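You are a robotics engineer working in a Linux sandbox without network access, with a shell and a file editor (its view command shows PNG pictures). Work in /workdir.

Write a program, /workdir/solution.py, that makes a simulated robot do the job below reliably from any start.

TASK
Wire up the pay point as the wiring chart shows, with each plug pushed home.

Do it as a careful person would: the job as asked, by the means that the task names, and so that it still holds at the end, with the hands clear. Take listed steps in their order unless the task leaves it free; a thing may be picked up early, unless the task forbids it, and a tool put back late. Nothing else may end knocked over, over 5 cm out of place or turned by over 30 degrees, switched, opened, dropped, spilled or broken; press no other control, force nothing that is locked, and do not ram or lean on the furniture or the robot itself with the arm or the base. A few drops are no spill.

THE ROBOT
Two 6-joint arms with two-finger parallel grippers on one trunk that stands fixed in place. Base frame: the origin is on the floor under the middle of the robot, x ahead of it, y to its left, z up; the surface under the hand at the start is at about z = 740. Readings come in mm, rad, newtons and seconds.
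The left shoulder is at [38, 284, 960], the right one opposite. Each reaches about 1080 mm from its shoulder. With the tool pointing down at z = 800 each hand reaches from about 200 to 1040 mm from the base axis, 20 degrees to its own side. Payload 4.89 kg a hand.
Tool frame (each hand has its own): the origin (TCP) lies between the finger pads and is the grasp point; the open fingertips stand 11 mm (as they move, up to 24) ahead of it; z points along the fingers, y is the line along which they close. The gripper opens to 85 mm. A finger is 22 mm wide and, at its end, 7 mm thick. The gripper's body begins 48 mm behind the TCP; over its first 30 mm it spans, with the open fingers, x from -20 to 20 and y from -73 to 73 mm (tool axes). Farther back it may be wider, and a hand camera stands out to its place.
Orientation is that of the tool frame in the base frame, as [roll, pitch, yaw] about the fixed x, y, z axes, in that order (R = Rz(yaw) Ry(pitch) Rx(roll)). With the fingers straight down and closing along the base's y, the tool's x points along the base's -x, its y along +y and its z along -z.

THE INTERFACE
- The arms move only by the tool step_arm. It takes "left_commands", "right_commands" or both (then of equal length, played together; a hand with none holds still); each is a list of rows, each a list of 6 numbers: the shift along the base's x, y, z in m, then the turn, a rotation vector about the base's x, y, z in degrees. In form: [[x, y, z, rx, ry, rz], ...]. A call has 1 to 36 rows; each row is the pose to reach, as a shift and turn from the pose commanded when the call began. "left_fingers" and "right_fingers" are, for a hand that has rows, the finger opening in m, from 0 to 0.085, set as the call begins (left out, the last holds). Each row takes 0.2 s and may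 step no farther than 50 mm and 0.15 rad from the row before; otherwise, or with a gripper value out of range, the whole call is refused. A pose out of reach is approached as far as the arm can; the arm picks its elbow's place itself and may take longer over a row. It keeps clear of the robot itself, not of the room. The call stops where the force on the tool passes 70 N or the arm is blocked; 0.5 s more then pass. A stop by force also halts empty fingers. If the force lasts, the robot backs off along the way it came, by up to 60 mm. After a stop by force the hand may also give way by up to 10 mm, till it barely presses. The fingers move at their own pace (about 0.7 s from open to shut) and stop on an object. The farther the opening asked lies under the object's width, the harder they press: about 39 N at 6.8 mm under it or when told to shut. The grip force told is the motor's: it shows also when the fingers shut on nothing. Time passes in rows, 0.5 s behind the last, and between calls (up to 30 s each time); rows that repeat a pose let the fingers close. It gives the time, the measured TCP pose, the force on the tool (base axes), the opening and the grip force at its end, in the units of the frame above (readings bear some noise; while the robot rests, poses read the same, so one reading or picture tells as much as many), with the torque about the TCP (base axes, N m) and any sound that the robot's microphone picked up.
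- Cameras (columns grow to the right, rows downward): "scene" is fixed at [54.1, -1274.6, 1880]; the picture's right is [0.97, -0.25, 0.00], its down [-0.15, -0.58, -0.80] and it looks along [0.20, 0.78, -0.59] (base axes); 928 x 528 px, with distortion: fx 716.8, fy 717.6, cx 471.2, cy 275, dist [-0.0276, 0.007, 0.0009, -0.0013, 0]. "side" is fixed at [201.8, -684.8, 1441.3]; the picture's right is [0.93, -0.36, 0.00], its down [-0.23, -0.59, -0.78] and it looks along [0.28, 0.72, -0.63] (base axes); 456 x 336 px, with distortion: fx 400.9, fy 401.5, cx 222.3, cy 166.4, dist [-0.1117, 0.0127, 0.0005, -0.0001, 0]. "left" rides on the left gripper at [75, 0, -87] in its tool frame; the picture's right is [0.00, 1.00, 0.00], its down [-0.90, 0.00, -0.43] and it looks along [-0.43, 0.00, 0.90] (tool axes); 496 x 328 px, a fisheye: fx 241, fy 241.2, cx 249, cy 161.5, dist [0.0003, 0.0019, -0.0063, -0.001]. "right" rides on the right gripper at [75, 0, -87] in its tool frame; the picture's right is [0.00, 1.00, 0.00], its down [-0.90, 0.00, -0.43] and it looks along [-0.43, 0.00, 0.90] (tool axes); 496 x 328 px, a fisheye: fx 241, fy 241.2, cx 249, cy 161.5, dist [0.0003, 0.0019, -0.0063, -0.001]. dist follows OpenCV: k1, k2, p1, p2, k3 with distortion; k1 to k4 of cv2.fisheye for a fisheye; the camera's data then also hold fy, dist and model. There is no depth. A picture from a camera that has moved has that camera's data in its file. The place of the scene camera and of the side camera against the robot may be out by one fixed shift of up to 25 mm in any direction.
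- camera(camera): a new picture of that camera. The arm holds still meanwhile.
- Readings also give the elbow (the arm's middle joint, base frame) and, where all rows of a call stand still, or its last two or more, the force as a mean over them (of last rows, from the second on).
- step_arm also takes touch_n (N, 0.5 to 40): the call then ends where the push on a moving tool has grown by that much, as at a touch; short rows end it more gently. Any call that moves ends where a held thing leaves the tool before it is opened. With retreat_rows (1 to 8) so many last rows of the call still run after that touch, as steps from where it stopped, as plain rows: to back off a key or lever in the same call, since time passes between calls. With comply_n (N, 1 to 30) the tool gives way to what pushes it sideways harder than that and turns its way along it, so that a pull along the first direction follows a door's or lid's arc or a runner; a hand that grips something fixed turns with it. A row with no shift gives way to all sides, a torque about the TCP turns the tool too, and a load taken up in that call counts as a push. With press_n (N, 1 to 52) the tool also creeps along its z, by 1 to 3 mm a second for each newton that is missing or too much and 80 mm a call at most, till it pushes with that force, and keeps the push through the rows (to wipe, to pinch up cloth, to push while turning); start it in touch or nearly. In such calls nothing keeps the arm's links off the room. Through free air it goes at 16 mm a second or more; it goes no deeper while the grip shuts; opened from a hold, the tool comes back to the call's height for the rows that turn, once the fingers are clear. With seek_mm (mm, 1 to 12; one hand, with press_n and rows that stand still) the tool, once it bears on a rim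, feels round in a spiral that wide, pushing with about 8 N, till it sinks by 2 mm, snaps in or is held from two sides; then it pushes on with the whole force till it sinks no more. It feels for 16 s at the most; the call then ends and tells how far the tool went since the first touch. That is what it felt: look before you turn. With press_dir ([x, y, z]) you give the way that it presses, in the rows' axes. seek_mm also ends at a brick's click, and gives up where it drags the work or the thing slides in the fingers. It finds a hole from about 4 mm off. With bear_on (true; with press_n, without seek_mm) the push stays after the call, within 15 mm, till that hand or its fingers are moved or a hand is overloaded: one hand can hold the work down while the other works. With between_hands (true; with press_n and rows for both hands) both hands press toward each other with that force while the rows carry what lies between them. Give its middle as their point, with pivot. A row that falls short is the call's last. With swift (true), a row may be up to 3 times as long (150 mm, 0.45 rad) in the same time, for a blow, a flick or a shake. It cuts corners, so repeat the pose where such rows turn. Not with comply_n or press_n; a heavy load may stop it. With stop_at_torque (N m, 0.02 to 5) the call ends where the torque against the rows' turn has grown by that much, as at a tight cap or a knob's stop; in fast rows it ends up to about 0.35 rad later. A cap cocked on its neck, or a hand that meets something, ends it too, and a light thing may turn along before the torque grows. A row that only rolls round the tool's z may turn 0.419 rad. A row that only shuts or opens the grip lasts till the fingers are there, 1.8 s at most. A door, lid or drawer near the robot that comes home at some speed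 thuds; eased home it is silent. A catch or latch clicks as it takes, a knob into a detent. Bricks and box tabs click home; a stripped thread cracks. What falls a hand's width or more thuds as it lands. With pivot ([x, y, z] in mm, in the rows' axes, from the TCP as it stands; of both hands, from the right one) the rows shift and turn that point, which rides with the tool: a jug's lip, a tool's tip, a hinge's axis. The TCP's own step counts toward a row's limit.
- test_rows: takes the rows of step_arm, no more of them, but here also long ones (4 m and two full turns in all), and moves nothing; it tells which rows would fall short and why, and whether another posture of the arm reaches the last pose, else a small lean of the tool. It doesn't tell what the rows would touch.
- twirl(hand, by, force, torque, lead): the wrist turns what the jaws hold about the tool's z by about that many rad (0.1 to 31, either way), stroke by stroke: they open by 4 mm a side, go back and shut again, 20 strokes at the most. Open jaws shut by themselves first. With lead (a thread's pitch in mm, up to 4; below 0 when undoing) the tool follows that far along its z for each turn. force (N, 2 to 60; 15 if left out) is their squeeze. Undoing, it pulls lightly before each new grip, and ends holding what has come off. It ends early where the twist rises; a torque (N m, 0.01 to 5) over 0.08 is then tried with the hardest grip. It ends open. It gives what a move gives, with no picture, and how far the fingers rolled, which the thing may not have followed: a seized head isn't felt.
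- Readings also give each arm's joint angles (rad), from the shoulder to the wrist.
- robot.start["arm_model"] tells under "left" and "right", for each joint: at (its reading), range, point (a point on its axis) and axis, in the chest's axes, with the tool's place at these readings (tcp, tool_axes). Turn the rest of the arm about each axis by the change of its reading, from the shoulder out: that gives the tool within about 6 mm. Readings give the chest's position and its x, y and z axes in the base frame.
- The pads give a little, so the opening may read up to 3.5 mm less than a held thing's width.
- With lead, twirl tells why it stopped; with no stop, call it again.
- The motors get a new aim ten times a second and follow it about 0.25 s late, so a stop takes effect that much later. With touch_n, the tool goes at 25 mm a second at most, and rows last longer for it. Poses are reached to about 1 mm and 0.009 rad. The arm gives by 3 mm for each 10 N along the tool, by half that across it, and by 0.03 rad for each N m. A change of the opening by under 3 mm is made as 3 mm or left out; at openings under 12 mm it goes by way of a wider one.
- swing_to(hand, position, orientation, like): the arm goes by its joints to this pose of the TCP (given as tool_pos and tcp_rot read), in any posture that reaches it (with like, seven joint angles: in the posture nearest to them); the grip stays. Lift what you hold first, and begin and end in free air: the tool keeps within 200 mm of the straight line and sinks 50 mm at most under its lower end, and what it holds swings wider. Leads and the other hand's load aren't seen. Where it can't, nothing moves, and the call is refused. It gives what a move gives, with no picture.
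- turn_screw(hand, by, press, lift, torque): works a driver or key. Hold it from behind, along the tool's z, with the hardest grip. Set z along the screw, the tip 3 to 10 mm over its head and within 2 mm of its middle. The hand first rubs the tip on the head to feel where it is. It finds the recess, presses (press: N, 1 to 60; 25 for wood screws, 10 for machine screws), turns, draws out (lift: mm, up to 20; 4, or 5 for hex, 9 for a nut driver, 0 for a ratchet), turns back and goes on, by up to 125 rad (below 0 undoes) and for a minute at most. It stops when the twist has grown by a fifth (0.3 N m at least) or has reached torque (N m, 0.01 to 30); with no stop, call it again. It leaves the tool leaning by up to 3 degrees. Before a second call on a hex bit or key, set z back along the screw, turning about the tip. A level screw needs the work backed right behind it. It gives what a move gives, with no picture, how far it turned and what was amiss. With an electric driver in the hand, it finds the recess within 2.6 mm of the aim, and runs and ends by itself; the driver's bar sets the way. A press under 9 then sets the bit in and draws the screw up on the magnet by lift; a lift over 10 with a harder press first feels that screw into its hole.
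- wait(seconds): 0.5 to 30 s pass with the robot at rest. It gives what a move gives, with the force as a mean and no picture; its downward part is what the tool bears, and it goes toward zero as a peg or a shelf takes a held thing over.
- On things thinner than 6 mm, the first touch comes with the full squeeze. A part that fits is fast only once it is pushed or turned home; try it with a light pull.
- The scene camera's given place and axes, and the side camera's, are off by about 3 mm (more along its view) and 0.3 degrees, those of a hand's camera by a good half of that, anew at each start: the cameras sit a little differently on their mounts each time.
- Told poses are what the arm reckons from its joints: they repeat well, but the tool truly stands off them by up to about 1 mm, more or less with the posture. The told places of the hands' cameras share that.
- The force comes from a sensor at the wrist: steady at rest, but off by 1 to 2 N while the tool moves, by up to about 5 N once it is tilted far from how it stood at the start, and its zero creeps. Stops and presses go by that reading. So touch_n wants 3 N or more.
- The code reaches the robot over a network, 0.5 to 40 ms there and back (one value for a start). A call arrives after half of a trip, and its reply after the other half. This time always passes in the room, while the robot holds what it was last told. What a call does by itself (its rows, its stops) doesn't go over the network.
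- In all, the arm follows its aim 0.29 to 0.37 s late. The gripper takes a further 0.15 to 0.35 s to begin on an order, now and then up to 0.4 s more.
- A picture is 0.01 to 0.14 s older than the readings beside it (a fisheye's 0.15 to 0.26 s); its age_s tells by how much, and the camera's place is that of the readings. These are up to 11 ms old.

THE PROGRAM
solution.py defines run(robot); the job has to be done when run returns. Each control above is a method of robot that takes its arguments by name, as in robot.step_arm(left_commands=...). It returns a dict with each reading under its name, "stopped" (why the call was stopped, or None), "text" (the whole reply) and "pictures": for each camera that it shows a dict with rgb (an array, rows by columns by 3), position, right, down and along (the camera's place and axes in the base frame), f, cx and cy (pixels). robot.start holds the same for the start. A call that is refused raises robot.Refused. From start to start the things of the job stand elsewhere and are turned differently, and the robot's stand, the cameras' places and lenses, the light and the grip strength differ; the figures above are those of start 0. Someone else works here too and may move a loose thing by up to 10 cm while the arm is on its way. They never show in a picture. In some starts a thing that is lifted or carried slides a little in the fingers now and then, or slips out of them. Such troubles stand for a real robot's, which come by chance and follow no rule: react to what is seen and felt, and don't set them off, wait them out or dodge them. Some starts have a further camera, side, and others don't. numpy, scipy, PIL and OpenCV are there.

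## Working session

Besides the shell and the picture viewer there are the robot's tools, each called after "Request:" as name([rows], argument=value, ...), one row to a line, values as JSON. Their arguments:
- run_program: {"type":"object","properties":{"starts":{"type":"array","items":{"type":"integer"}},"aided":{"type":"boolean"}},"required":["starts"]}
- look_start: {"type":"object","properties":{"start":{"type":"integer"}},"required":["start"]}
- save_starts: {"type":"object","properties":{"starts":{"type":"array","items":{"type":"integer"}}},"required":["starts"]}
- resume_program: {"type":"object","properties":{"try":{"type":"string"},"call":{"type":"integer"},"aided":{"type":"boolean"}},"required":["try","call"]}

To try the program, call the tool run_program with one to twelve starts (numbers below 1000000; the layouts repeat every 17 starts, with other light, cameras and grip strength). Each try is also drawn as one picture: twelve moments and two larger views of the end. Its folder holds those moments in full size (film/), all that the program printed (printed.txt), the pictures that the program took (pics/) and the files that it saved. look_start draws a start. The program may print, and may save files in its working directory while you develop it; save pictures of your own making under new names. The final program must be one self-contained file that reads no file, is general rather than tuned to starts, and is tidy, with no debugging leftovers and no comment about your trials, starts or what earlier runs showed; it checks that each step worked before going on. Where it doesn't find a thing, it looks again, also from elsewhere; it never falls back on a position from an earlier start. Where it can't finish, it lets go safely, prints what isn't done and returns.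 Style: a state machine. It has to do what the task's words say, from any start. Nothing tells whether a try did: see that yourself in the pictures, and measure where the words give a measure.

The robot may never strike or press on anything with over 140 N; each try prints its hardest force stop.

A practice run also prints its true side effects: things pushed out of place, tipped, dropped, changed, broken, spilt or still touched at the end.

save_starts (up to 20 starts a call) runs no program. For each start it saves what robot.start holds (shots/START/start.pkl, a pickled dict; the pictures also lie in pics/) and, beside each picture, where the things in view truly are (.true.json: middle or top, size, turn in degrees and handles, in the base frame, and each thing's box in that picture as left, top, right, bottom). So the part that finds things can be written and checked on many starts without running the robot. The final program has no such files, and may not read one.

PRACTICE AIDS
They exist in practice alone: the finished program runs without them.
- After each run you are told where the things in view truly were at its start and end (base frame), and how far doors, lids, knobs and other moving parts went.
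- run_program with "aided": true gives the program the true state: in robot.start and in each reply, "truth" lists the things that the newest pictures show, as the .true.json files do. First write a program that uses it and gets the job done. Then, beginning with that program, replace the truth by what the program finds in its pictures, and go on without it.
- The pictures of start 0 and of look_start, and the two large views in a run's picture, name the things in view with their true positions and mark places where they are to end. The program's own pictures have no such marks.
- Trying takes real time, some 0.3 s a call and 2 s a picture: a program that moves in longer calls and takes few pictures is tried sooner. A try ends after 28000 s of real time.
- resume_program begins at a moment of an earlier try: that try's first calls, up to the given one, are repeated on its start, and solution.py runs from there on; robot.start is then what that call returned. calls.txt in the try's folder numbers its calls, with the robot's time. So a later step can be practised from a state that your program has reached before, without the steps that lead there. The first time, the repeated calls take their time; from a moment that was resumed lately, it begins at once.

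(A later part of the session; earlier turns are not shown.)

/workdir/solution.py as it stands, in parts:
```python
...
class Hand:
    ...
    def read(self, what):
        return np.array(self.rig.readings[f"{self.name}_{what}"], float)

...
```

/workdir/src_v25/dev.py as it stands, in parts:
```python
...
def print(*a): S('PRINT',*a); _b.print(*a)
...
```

Request:
run_program(starts=[56,58,62,64,66,69,70,72,78,84,82,77], aided=false)

```text
start 56: the program ran to its end; ended at 666 s after 314 calls; force stops 0; side effects: none; picture: runs/030_start56/film.png
truly, at the start (base frame, mm): blue lead middle [343.0, -107.0, 742.0]; blue plug middle [363.0, 55.0, 746.0], turned -14.0 degrees; blue plug middle [406.0, 32.0, 746.0], turned -11.0 degrees; white lead middle [343.0, 348.0, 742.0]; white plug middle [402.0, 200.0, 746.0], turned -150.0 degrees; white plug middle [443.0, 225.0, 746.0], turned -150.0 degrees; red lead middle [376.0, -281.0, 743.0]; red plug middle [334.0, -123.0, 747.0], turned 8.0 degrees; red plug middle [387.0, -125.0, 747.0], turned 4.0 degrees; yellow lead middle [240.0, 242.0, 742.0]; yellow plug middle [253.0, 83.0, 747.0], turned -167.0 degrees; yellow plug middle [299.0, 93.0, 747.0], turned -167.0 degrees; wiring chart middle [768.0, 6.0, 873.0], turned -89.0 degrees
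truly, at the end (base frame, mm): blue lead middle [352.0, 14.0, 759.0]; blue plug middle [483.0, 116.0, 782.0], turned -90.0 degrees; blue plug middle [483.0, -134.0, 782.0], turned -94.0 degrees; white lead middle [333.0, 158.0, 754.0]; white plug middle [483.0, 72.0, 782.0], turned -90.0 degrees; white plug middle [482.0, 230.0, 781.0], turned -91.0 degrees; red lead middle [389.0, 141.0, 766.0]; red plug middle [485.0, 365.0, 782.0], turned -90.0 degrees; red plug middle [485.0, 28.0, 782.0], turned -90.0 degrees; yellow lead middle [346.0, -117.0, 756.0]; yellow plug middle [485.0, -270.0, 782.0], turned -90.0 degrees; yellow plug middle [485.0, -16.0, 782.0], turned -90.0 degrees
All leads are plugged in as the chart shows.

start 58: the program ran to its end; ended at 626 s after 288 calls; force stops 0; side effects: none; picture: runs/030_start58/film.png
truly, at the start (base frame, mm): blue lead middle [338.0, -324.0, 742.0]; blue plug middle [381.0, -171.0, 746.0], turned -24.0 degrees; blue plug middle [424.0, -191.0, 746.0], turned -24.0 degrees; white lead middle [461.0, 141.0, 742.0]; white plug middle [403.0, 8.0, 746.0], turned 144.0 degrees; white plug middle [441.0, -20.0, 746.0], turned 144.0 degrees; red lead middle [416.0, -224.0, 744.0]; red plug middle [335.0, -89.0, 747.0], turned 22.0 degrees; red plug middle [380.0, -71.0, 747.0], turned 22.0 degrees; yellow lead middle [230.0, 267.0, 742.0]; yellow plug middle [253.0, 109.0, 747.0], turned -163.0 degrees; yellow plug middle [299.0, 123.0, 747.0], turned -163.0 degrees; wiring chart middle [790.0, -31.0, 873.0], turned -91.0 degrees
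truly, at the end (base frame, mm): blue lead middle [345.0, -83.0, 757.0]; blue plug middle [483.0, 66.0, 782.0], turned -90.0 degrees; blue plug middle [483.0, -185.0, 782.0], turned -90.0 degrees; white lead middle [362.0, 100.0, 756.0]; white plug middle [483.0, 22.0, 782.0], turned -90.0 degrees; white plug middle [483.0, 180.0, 782.0], turned -90.0 degrees; red lead middle [351.0, 144.0, 757.0]; red plug middle [485.0, 315.0, 782.0], turned -90.0 degrees; red plug middle [485.0, -22.0, 782.0], turned -90.0 degrees; yellow lead middle [352.0, -153.0, 758.0]; yellow plug middle [485.0, -320.0, 782.0], turned -91.0 degrees; yellow plug middle [485.0, -66.0, 782.0], turned -90.0 degrees
All leads are plugged in as the chart shows.

start 62: the program ran to its end; ended at 643 s after 291 calls; force stops 0; side effects: none; picture: runs/030_start62/film.png
truly, at the start (base frame, mm): blue lead middle [381.0, -219.0, 742.0]; blue plug middle [415.0, -64.0, 746.0], turned -21.0 degrees; blue plug middle [460.0, -81.0, 746.0], turned -21.0 degrees; white lead middle [479.0, 182.0, 742.0]; white plug middle [438.0, 39.0, 746.0], turned 156.0 degrees; white plug middle [482.0, 19.0, 746.0], turned 156.0 degrees; red lead middle [254.0, -247.0, 729.0]; red plug middle [275.0, -89.0, 747.0], turned -22.0 degrees; red plug middle [323.0, -107.0, 747.0], turned -22.0 degrees; yellow lead middle [378.0, 277.0, 742.0]; yellow plug middle [317.0, 129.0, 747.0], turned 166.0 degrees; yellow plug middle [364.0, 118.0, 747.0], turned 166.0 degrees; wiring chart middle [784.0, -65.0, 873.0], turned -89.0 degrees
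truly, at the end (base frame, mm): blue lead middle [407.0, -136.0, 757.0]; blue plug middle [533.0, 16.0, 782.0], turned -89.0 degrees; blue plug middle [533.0, -235.0, 782.0], turned -90.0 degrees; white lead middle [390.0, 40.0, 754.0]; white plug middle [533.0, -28.0, 782.0], turned -90.0 degrees; white plug middle [533.0, 130.0, 782.0], turned -90.0 degrees; red lead middle [432.0, 46.0, 763.0]; red plug middle [535.0, 265.0, 782.0], turned -90.0 degrees; red plug middle [535.0, -72.0, 782.0], turned -90.0 degrees; yellow lead middle [436.0, -193.0, 765.0]; yellow plug middle [535.0, -116.0, 782.0], turned -90.0 degrees; yellow plug middle [535.0, -370.0, 782.0], turned -90.0 degrees
All leads are plugged in as the chart shows.

start 64: the program ran to its end; ended at 803 s after 345 calls; force stops 0; side effects: none; picture: runs/030_start64/film.png
truly, at the start (base frame, mm): blue lead middle [299.0, -279.0, 742.0]; blue plug middle [355.0, -128.0, 746.0], turned -27.0 degrees; blue plug middle [394.0, -156.0, 746.0], turned -29.0 degrees; white lead middle [411.0, 111.0, 743.0]; white plug middle [384.0, -23.0, 746.0], turned 148.0 degrees; white plug middle [425.0, -48.0, 746.0], turned 148.0 degrees; red lead middle [242.0, -255.0, 744.0]; red plug middle [231.0, -96.0, 747.0], turned -6.0 degrees; red plug middle [279.0, -99.0, 747.0], turned -5.0 degrees; yellow lead middle [370.0, 212.0, 742.0]; yellow plug middle [380.0, 52.0, 747.0], turned -168.0 degrees; yellow plug middle [427.0, 62.0, 747.0], turned -168.0 degrees; wiring chart middle [766.0, 105.0, 873.0], turned -89.0 degrees
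truly, at the end (base frame, mm): blue lead middle [344.0, -73.0, 756.0]; blue plug middle [483.0, 66.0, 782.0], turned -90.0 degrees; blue plug middle [483.0, -185.0, 781.0], turned -90.0 degrees; white lead middle [354.0, 49.0, 757.0]; white plug middle [483.0, 22.0, 782.0], turned -90.0 degrees; white plug middle [483.0, 180.0, 782.0], turned -90.0 degrees; red lead middle [405.0, 146.0, 771.0]; red plug middle [485.0, -22.0, 782.0], turned 90.0 degrees; red plug middle [485.0, 315.0, 781.0], turned -88.0 degrees; yellow lead middle [356.0, -144.0, 758.0]; yellow plug middle [485.0, -320.0, 782.0], turned -91.0 degrees; yellow plug middle [485.0, -66.0, 782.0], turned -90.0 degrees
Setback: a finger met something beside the red plug
All leads are plugged in as the chart shows.

start 66: the program ran to its end; ended at 639 s after 288 calls; force stops 0; side effects: none; picture: runs/030_start66/film.png
truly, at the start (base frame, mm): blue lead middle [342.0, -156.0, 742.0]; blue plug middle [391.0, -5.0, 746.0], turned -27.0 degrees; blue plug middle [434.0, -26.0, 746.0], turned -27.0 degrees; white lead middle [386.0, 297.0, 742.0]; white plug middle [427.0, 144.0, 746.0], turned -156.0 degrees; white plug middle [471.0, 163.0, 746.0], turned -156.0 degrees; red lead middle [228.0, -114.0, 688.0]; red plug middle [273.0, 22.0, 747.0], turned 154.0 degrees; red plug middle [312.0, -15.0, 747.0], turned 141.0 degrees; yellow lead middle [314.0, 275.0, 742.0]; yellow plug middle [333.0, 116.0, 747.0], turned -165.0 degrees; yellow plug middle [379.0, 129.0, 747.0], turned -165.0 degrees; wiring chart middle [826.0, -95.0, 873.0], turned -95.0 degrees
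truly, at the end (base frame, mm): blue lead middle [390.0, -58.0, 756.0]; blue plug middle [533.0, 66.0, 782.0], turned -90.0 degrees; blue plug middle [533.0, -184.0, 781.0], turned -91.0 degrees; white lead middle [382.0, 102.0, 755.0]; white plug middle [533.0, 22.0, 781.0], turned -90.0 degrees; white plug middle [533.0, 180.0, 782.0], turned -90.0 degrees; red lead middle [405.0, 144.0, 764.0]; red plug middle [535.0, 315.0, 782.0], turned 91.0 degrees; red plug middle [535.0, -22.0, 782.0], turned -91.0 degrees; yellow lead middle [416.0, -190.0, 760.0]; yellow plug middle [535.0, -320.0, 781.0], turned 90.0 degrees; yellow plug middle [535.0, -66.0, 782.0], turned 90.0 degrees
All leads are plugged in as the chart shows.

start 69: the program ran to its end; ended at 829 s after 367 calls; force stops 0; side effects: none; picture: runs/030_start69/film.png
truly, at the start (base frame, mm): blue lead middle [382.0, -176.0, 746.0]; blue plug middle [434.0, -29.0, 746.0], turned -28.0 degrees; blue plug middle [477.0, -52.0, 746.0], turned -28.0 degrees; white lead middle [502.0, 381.0, 746.0]; white plug middle [446.0, 239.0, 746.0], turned 158.0 degrees; white plug middle [491.0, 221.0, 746.0], turned 158.0 degrees; red lead middle [415.0, -277.0, 742.0]; red plug middle [324.0, -146.0, 747.0], turned 26.0 degrees; red plug middle [367.0, -124.0, 747.0], turned 26.0 degrees; yellow lead middle [443.0, 239.0, 742.0]; yellow plug middle [374.0, 95.0, 747.0], turned 163.0 degrees; yellow plug middle [419.0, 81.0, 747.0], turned 163.0 degrees; wiring chart middle [803.0, 93.0, 873.0], turned -96.0 degrees
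truly, at the end (base frame, mm): blue lead middle [389.0, -6.0, 755.0]; blue plug middle [533.0, 116.0, 782.0], turned -90.0 degrees; blue plug middle [533.0, -134.0, 781.0], turned -91.0 degrees; white lead middle [381.0, 143.0, 757.0]; white plug middle [533.0, 72.0, 782.0], turned -90.0 degrees; white plug middle [533.0, 230.0, 782.0], turned -90.0 degrees; red lead middle [407.0, 191.0, 760.0]; red plug middle [535.0, 28.0, 782.0], turned -90.0 degrees; red plug middle [535.0, 365.0, 782.0], turned 90.0 degrees; yellow lead middle [393.0, -142.0, 755.0]; yellow plug middle [535.0, -270.0, 782.0], turned -91.0 degrees; yellow plug middle [535.0, -16.0, 782.0], turned -90.0 degrees
All leads are plugged in as the chart shows.

start 70: the program ran to its end; ended at 685 s after 316 calls; force stops 0; side effects: none; picture: runs/030_start70/film.png
truly, at the start (base frame, mm): blue lead middle [374.0, -140.0, 742.0]; blue plug middle [345.0, 19.0, 746.0], turned -8.0 degrees; blue plug middle [392.0, 13.0, 746.0], turned -8.0 degrees; white lead middle [395.0, 273.0, 742.0]; white plug middle [349.0, 121.0, 746.0], turned 172.0 degrees; white plug middle [396.0, 114.0, 746.0], turned 172.0 degrees; red lead middle [315.0, -299.0, 742.0]; red plug middle [268.0, -146.0, 747.0], turned 9.0 degrees; red plug middle [315.0, -139.0, 747.0], turned 9.0 degrees; yellow lead middle [260.0, 211.0, 742.0]; yellow plug middle [242.0, 52.0, 747.0], turned -178.0 degrees; yellow plug middle [290.0, 54.0, 747.0], turned -178.0 degrees; wiring chart middle [769.0, 6.0, 873.0], turned -96.0 degrees
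truly, at the end (base frame, mm): blue lead middle [357.0, -88.0, 757.0]; blue plug middle [483.0, 66.0, 782.0], turned -89.0 degrees; blue plug middle [483.0, -185.0, 782.0], turned -90.0 degrees; white lead middle [333.0, 92.0, 755.0]; white plug middle [483.0, 22.0, 782.0], turned -90.0 degrees; white plug middle [483.0, 180.0, 782.0], turned -89.0 degrees; red lead middle [379.0, 99.0, 763.0]; red plug middle [485.0, 315.0, 782.0], turned -89.0 degrees; red plug middle [485.0, -22.0, 782.0], turned -90.0 degrees; yellow lead middle [386.0, -141.0, 762.0]; yellow plug middle [485.0, -66.0, 782.0], turned -90.0 degrees; yellow plug middle [485.0, -320.0, 782.0], turned -92.0 degrees
All leads are plugged in as the chart shows.

start 72: the program ran to its end; ended at 790 s after 345 calls; force stops 0; side effects: none; picture: runs/030_start72/film.png
truly, at the start (base frame, mm): blue lead middle [475.0, -178.0, 742.0]; blue plug middle [441.0, -33.0, 746.0], turned 21.0 degrees; blue plug middle [486.0, -16.0, 746.0], turned 21.0 degrees; white lead middle [483.0, 297.0, 742.0]; white plug middle [425.0, 150.0, 746.0], turned 167.0 degrees; white plug middle [471.0, 139.0, 746.0], turned 167.0 degrees; red lead middle [377.0, -365.0, 742.0]; red plug middle [327.0, -213.0, 747.0], turned 10.0 degrees; red plug middle [374.0, -205.0, 747.0], turned 10.0 degrees; yellow lead middle [291.0, 153.0, 742.0]; yellow plug middle [344.0, 2.0, 747.0], turned -152.0 degrees; yellow plug middle [386.0, 25.0, 747.0], turned -152.0 degrees; wiring chart middle [790.0, -93.0, 873.0], turned -89.0 degrees
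truly, at the end (base frame, mm): blue lead middle [398.0, -45.0, 754.0]; blue plug middle [533.0, 66.0, 782.0], turned -90.0 degrees; blue plug middle [533.0, -185.0, 782.0], turned -90.0 degrees; white lead middle [382.0, 100.0, 755.0]; white plug middle [533.0, 22.0, 782.0], turned -90.0 degrees; white plug middle [533.0, 180.0, 782.0], turned -90.0 degrees; red lead middle [408.0, 152.0, 759.0]; red plug middle [534.0, 315.0, 782.0], turned -90.0 degrees; red plug middle [535.0, -22.0, 782.0], turned -90.0 degrees; yellow lead middle [414.0, -183.0, 768.0]; yellow plug middle [535.0, -320.0, 782.0], turned -90.0 degrees; yellow plug middle [535.0, -66.0, 782.0], turned 90.0 degrees
All leads are plugged in as the chart shows.

start 78: the program ran to its end; ended at 769 s after 340 calls; force stops 0; side effects: none; picture: runs/030_start78/film.png
truly, at the start (base frame, mm): blue lead middle [429.0, -353.0, 742.0]; blue plug middle [432.0, -194.0, 746.0], turned -10.0 degrees; blue plug middle [479.0, -202.0, 746.0], turned -10.0 degrees; white lead middle [479.0, 44.0, 742.0]; white plug middle [416.0, -101.0, 746.0], turned 165.0 degrees; white plug middle [462.0, -113.0, 746.0], turned 165.0 degrees; red lead middle [315.0, -297.0, 742.0]; red plug middle [320.0, -137.0, 747.0], turned -10.0 degrees; red plug middle [367.0, -145.0, 747.0], turned -10.0 degrees; yellow lead middle [318.0, 111.0, 742.0]; yellow plug middle [282.0, -45.0, 747.0], turned 175.0 degrees; yellow plug middle [330.0, -49.0, 747.0], turned 175.0 degrees
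truly, at the end (base frame, mm): blue lead middle [433.0, -153.0, 758.0]; blue plug middle [533.0, -33.0, 782.0], turned -91.0 degrees; blue plug middle [533.0, -285.0, 782.0], turned -90.0 degrees; white lead middle [485.0, 34.0, 755.0]; white plug middle [533.0, -78.0, 782.0], turned -90.0 degrees; white plug middle [533.0, 80.0, 782.0], turned -90.0 degrees; red lead middle [452.0, -6.0, 764.0]; red plug middle [535.0, 215.0, 782.0], turned -89.0 degrees; red plug middle [535.0, -122.0, 782.0], turned -90.0 degrees; yellow lead middle [406.0, -264.0, 756.0]; yellow plug middle [535.0, -420.0, 782.0], turned -90.0 degrees; yellow plug middle [535.0, -166.0, 782.0], turned -90.0 degrees
Setback: the fingers shut to 0 mm at the yellow plug
All leads are plugged in as the chart shows.

start 84: the program ran to its end; ended at 945 s after 417 calls; force stops 0; side effects: none; picture: runs/030_start84/film.png
truly, at the start (base frame, mm): blue lead middle [470.0, -353.0, 742.0]; blue plug middle [513.0, -201.0, 746.0], turned -24.0 degrees; blue plug middle [557.0, -221.0, 746.0], turned -24.0 degrees; white lead middle [506.0, 173.0, 743.0]; white plug middle [464.0, 38.0, 746.0], turned 147.0 degrees; white plug middle [504.0, 12.0, 746.0], turned 147.0 degrees; red lead middle [402.0, -222.0, 742.0]; red plug middle [420.0, -63.0, 747.0], turned -15.0 degrees; red plug middle [467.0, -76.0, 747.0], turned -15.0 degrees; yellow lead middle [482.0, 317.0, 742.0]; yellow plug middle [440.0, 162.0, 747.0], turned 173.0 degrees; yellow plug middle [488.0, 157.0, 747.0], turned 173.0 degrees; wiring chart middle [875.0, -84.0, 873.0], turned -91.0 degrees
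truly, at the end (base frame, mm): blue lead middle [442.0, -119.0, 753.0]; blue plug middle [583.0, 16.0, 781.0], turned -90.0 degrees; blue plug middle [583.0, -235.0, 781.0], turned -90.0 degrees; white lead middle [439.0, 83.0, 757.0]; white plug middle [583.0, 130.0, 782.0], turned 90.0 degrees; white plug middle [583.0, -28.0, 782.0], turned 90.0 degrees; red lead middle [470.0, 70.0, 768.0]; red plug middle [584.0, 264.0, 782.0], turned -88.0 degrees; red plug middle [585.0, -72.0, 782.0], turned -90.0 degrees; yellow lead middle [444.0, -220.0, 755.0]; yellow plug middle [585.0, -370.0, 782.0], turned -91.0 degrees; yellow plug middle [585.0, -116.0, 782.0], turned -90.0 degrees
Setback: a finger met something beside the white plug
Setback: the red lead was held back on its way
All leads are plugged in as the chart shows.

start 82: the program ran to its end; ended at 559 s after 272 calls; force stops 0; side effects: none; picture: runs/030_start82/film.png
truly, at the start (base frame, mm): blue lead middle [300.0, -176.0, 743.0]; blue plug middle [374.0, -35.0, 746.0], turned -37.0 degrees; blue plug middle [412.0, -65.0, 746.0], turned -36.0 degrees; white lead middle [362.0, 256.0, 742.0]; white plug middle [384.0, 99.0, 746.0], turned -163.0 degrees; white plug middle [430.0, 112.0, 746.0], turned -163.0 degrees; red lead middle [284.0, -293.0, 743.0]; red plug middle [282.0, -133.0, 747.0], turned -12.0 degrees; red plug middle [328.0, -140.0, 747.0], turned -2.0 degrees; yellow lead middle [312.0, 148.0, 742.0]; yellow plug middle [273.0, 6.0, 747.0], turned 153.0 degrees; yellow plug middle [316.0, -16.0, 747.0], turned 153.0 degrees; wiring chart middle [763.0, 10.0, 873.0], turned -88.0 degrees
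truly, at the end (base frame, mm): blue lead middle [391.0, -32.0, 763.0]; blue plug middle [483.0, 17.0, 782.0], turned -90.0 degrees; blue plug middle [483.0, -234.0, 782.0], turned -91.0 degrees; white lead middle [333.0, 52.0, 754.0]; white plug middle [483.0, -28.0, 782.0], turned -90.0 degrees; white plug middle [483.0, 130.0, 782.0], turned -90.0 degrees; red lead middle [367.0, 72.0, 759.0]; red plug middle [485.0, 265.0, 782.0], turned -89.0 degrees; red plug middle [485.0, -72.0, 782.0], turned -90.0 degrees; yellow lead middle [345.0, -261.0, 756.0]; yellow plug middle [485.0, -370.0, 782.0], turned -91.0 degrees; yellow plug middle [485.0, -116.0, 782.0], turned -90.0 degrees
All leads are plugged in as the chart shows.

start 77: the program ran to its end; ended at 1085 s after 521 calls; force stops 0; side effects: none; picture: runs/030_start77/film.png
truly, at the start (base frame, mm): blue lead middle [541.0, -290.0, 773.0]; blue plug middle [458.0, -175.0, 746.0], turned 39.0 degrees; blue plug middle [495.0, -145.0, 746.0], turned 39.0 degrees; white lead middle [453.0, 301.0, 742.0]; white plug middle [400.0, 162.0, 746.0], turned 152.0 degrees; white plug middle [442.0, 139.0, 746.0], turned 152.0 degrees; red lead middle [390.0, -281.0, 742.0]; red plug middle [336.0, -131.0, 747.0], turned 11.0 degrees; red plug middle [383.0, -121.0, 747.0], turned 11.0 degrees; yellow lead middle [359.0, 154.0, 742.0]; yellow plug middle [336.0, -5.0, 747.0], turned 180.0 degrees; yellow plug middle [384.0, -5.0, 747.0], turned 180.0 degrees; wiring chart middle [798.0, 31.0, 873.0], turned -87.0 degrees
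truly, at the end (base frame, mm): blue lead middle [426.0, -59.0, 773.0]; blue plug middle [533.0, 66.0, 781.0], turned 90.0 degrees; blue plug middle [532.0, -183.0, 782.0], turned -97.0 degrees; white lead middle [384.0, 84.0, 755.0]; white plug middle [533.0, 22.0, 782.0], turned -91.0 degrees; white plug middle [533.0, 180.0, 782.0], turned -90.0 degrees; red lead middle [415.0, 124.0, 755.0]; red plug middle [534.0, 314.0, 781.0], turned -88.0 degrees; red plug middle [535.0, -22.0, 782.0], turned -90.0 degrees; yellow lead middle [411.0, -135.0, 758.0]; yellow plug middle [534.0, -319.0, 781.0], turned -92.0 degrees; yellow plug middle [534.0, -66.0, 782.0], turned -90.0 degrees
Setback: the blue plug slipped in the fingers
All leads are plugged in as the chart shows.
```

```bash
cd /workdir && cmp solution.py runs/030_start77/solution.py && echo "same as the file that ran"; grep -nE "open\(|pickle|truth|import (os|sys|time|glob)|sleep|start [0-9]|trial|debug|TODO|runs?/" solution.py; echo "--- comments:"; grep -nE "#" solution.py | grep -v "# ------" ; echo "--- prints:"; grep -n "print(" solution.py; python - <<'E'
import ast,re
s=open('solution.py').read(); t=ast.parse(s)
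names=[n.name for n in ast.walk(t) if isinstance(n,(ast.FunctionDef,ast.ClassDef))]+[x.id for n in t.body if isinstance(n,ast.Assign) for y in n.targets for x in ast.walk(y) if isinstance(x,ast.Name)]
print('unused:',[n for n in names if len(re.findall(r'\b'+n+r'\b',s))<2 and not n.startswith('__')])
E
```

```text
same as the file that ran
--- comments:
20:# The gripper and its camera, in the tool frame.
184:    refused: bool = False   # a plug has failed to go in here
185:    doubtful: bool = False  # its plug went in only with coaxing, as with a cord caught before it
1048:    trail: float = 0.0          # how much cord lies between the fingers and the plug's body
1049:    over_cords: bool = False    # the fingertips stay above cords that lie on the table
1168:        self.taken_at = None    # the hand's pose when it shut; None while it holds nothing
1170:        self.dismissed = []     # plugs that proved false or out of reach as things lie now
1171:        self.mishaps = []       # where grips did not work
1172:        self.laid_at = []       # where plugs were taken from and laid down
1173:        self.relaid = Counter()     # how often each lead was laid down since it last went in
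1174:        self.hauled = Counter()     # how often each lead was hauled out
1175:        self.retried = []       # sockets whose plugs were tried by hand since the last pick-up
1481:        self.dismissed.append(self.plug)    # until a grip for it is found
--- prints:
1183:                print("Setback:", trouble)
1711:        print("All leads are plugged in as the chart shows.")
1716:            print("Not done: no lead is plugged in.")
1724:            print("Setback:", trouble)
1726:        print(f"Not done: no plug in {missing}." if missing else "Not done: the last check.")
unused: []
```

View /workdir/runs/030_start77/film.png

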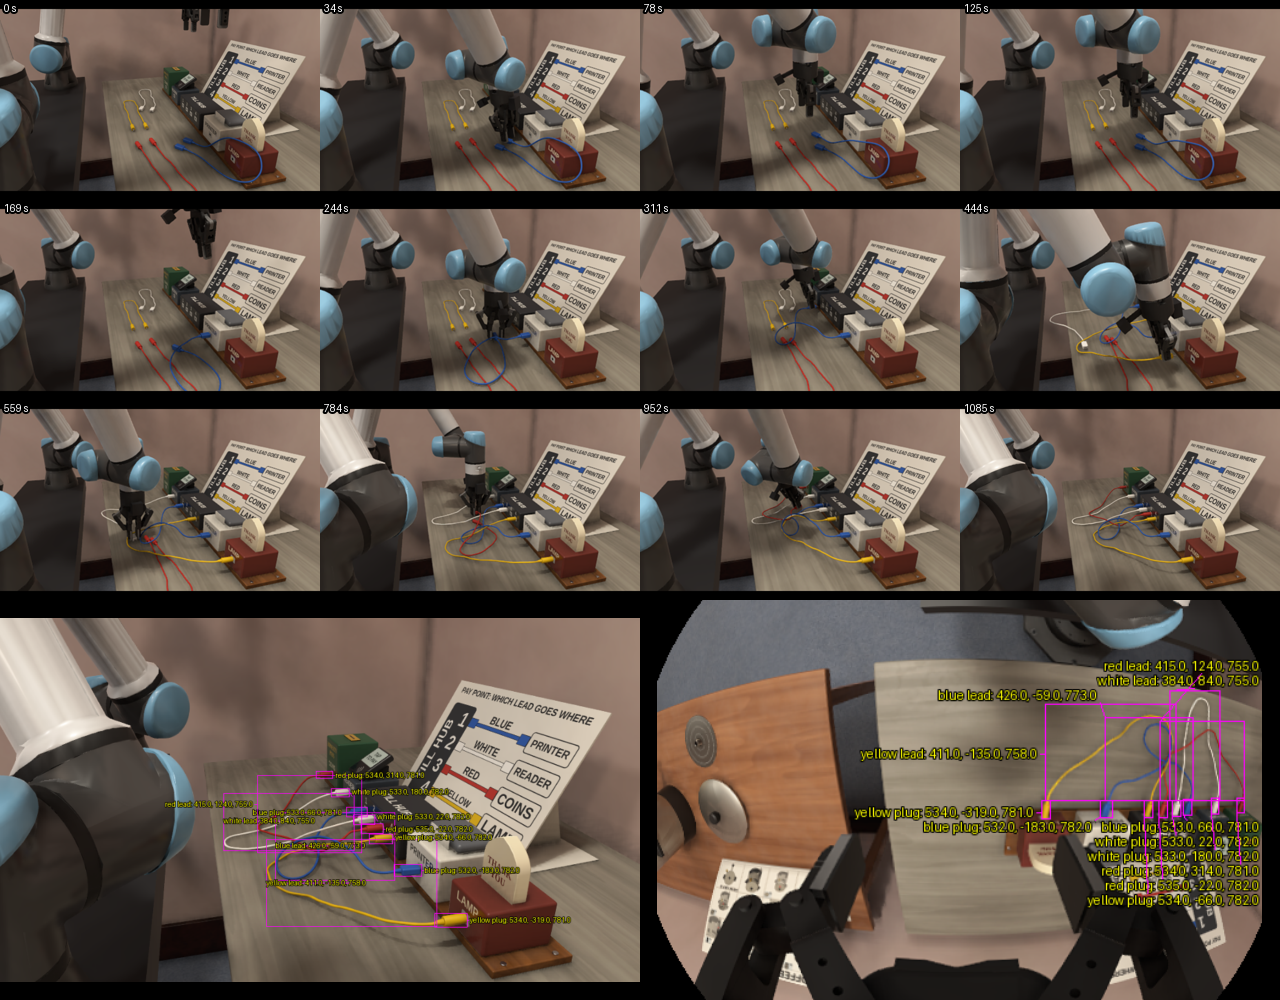

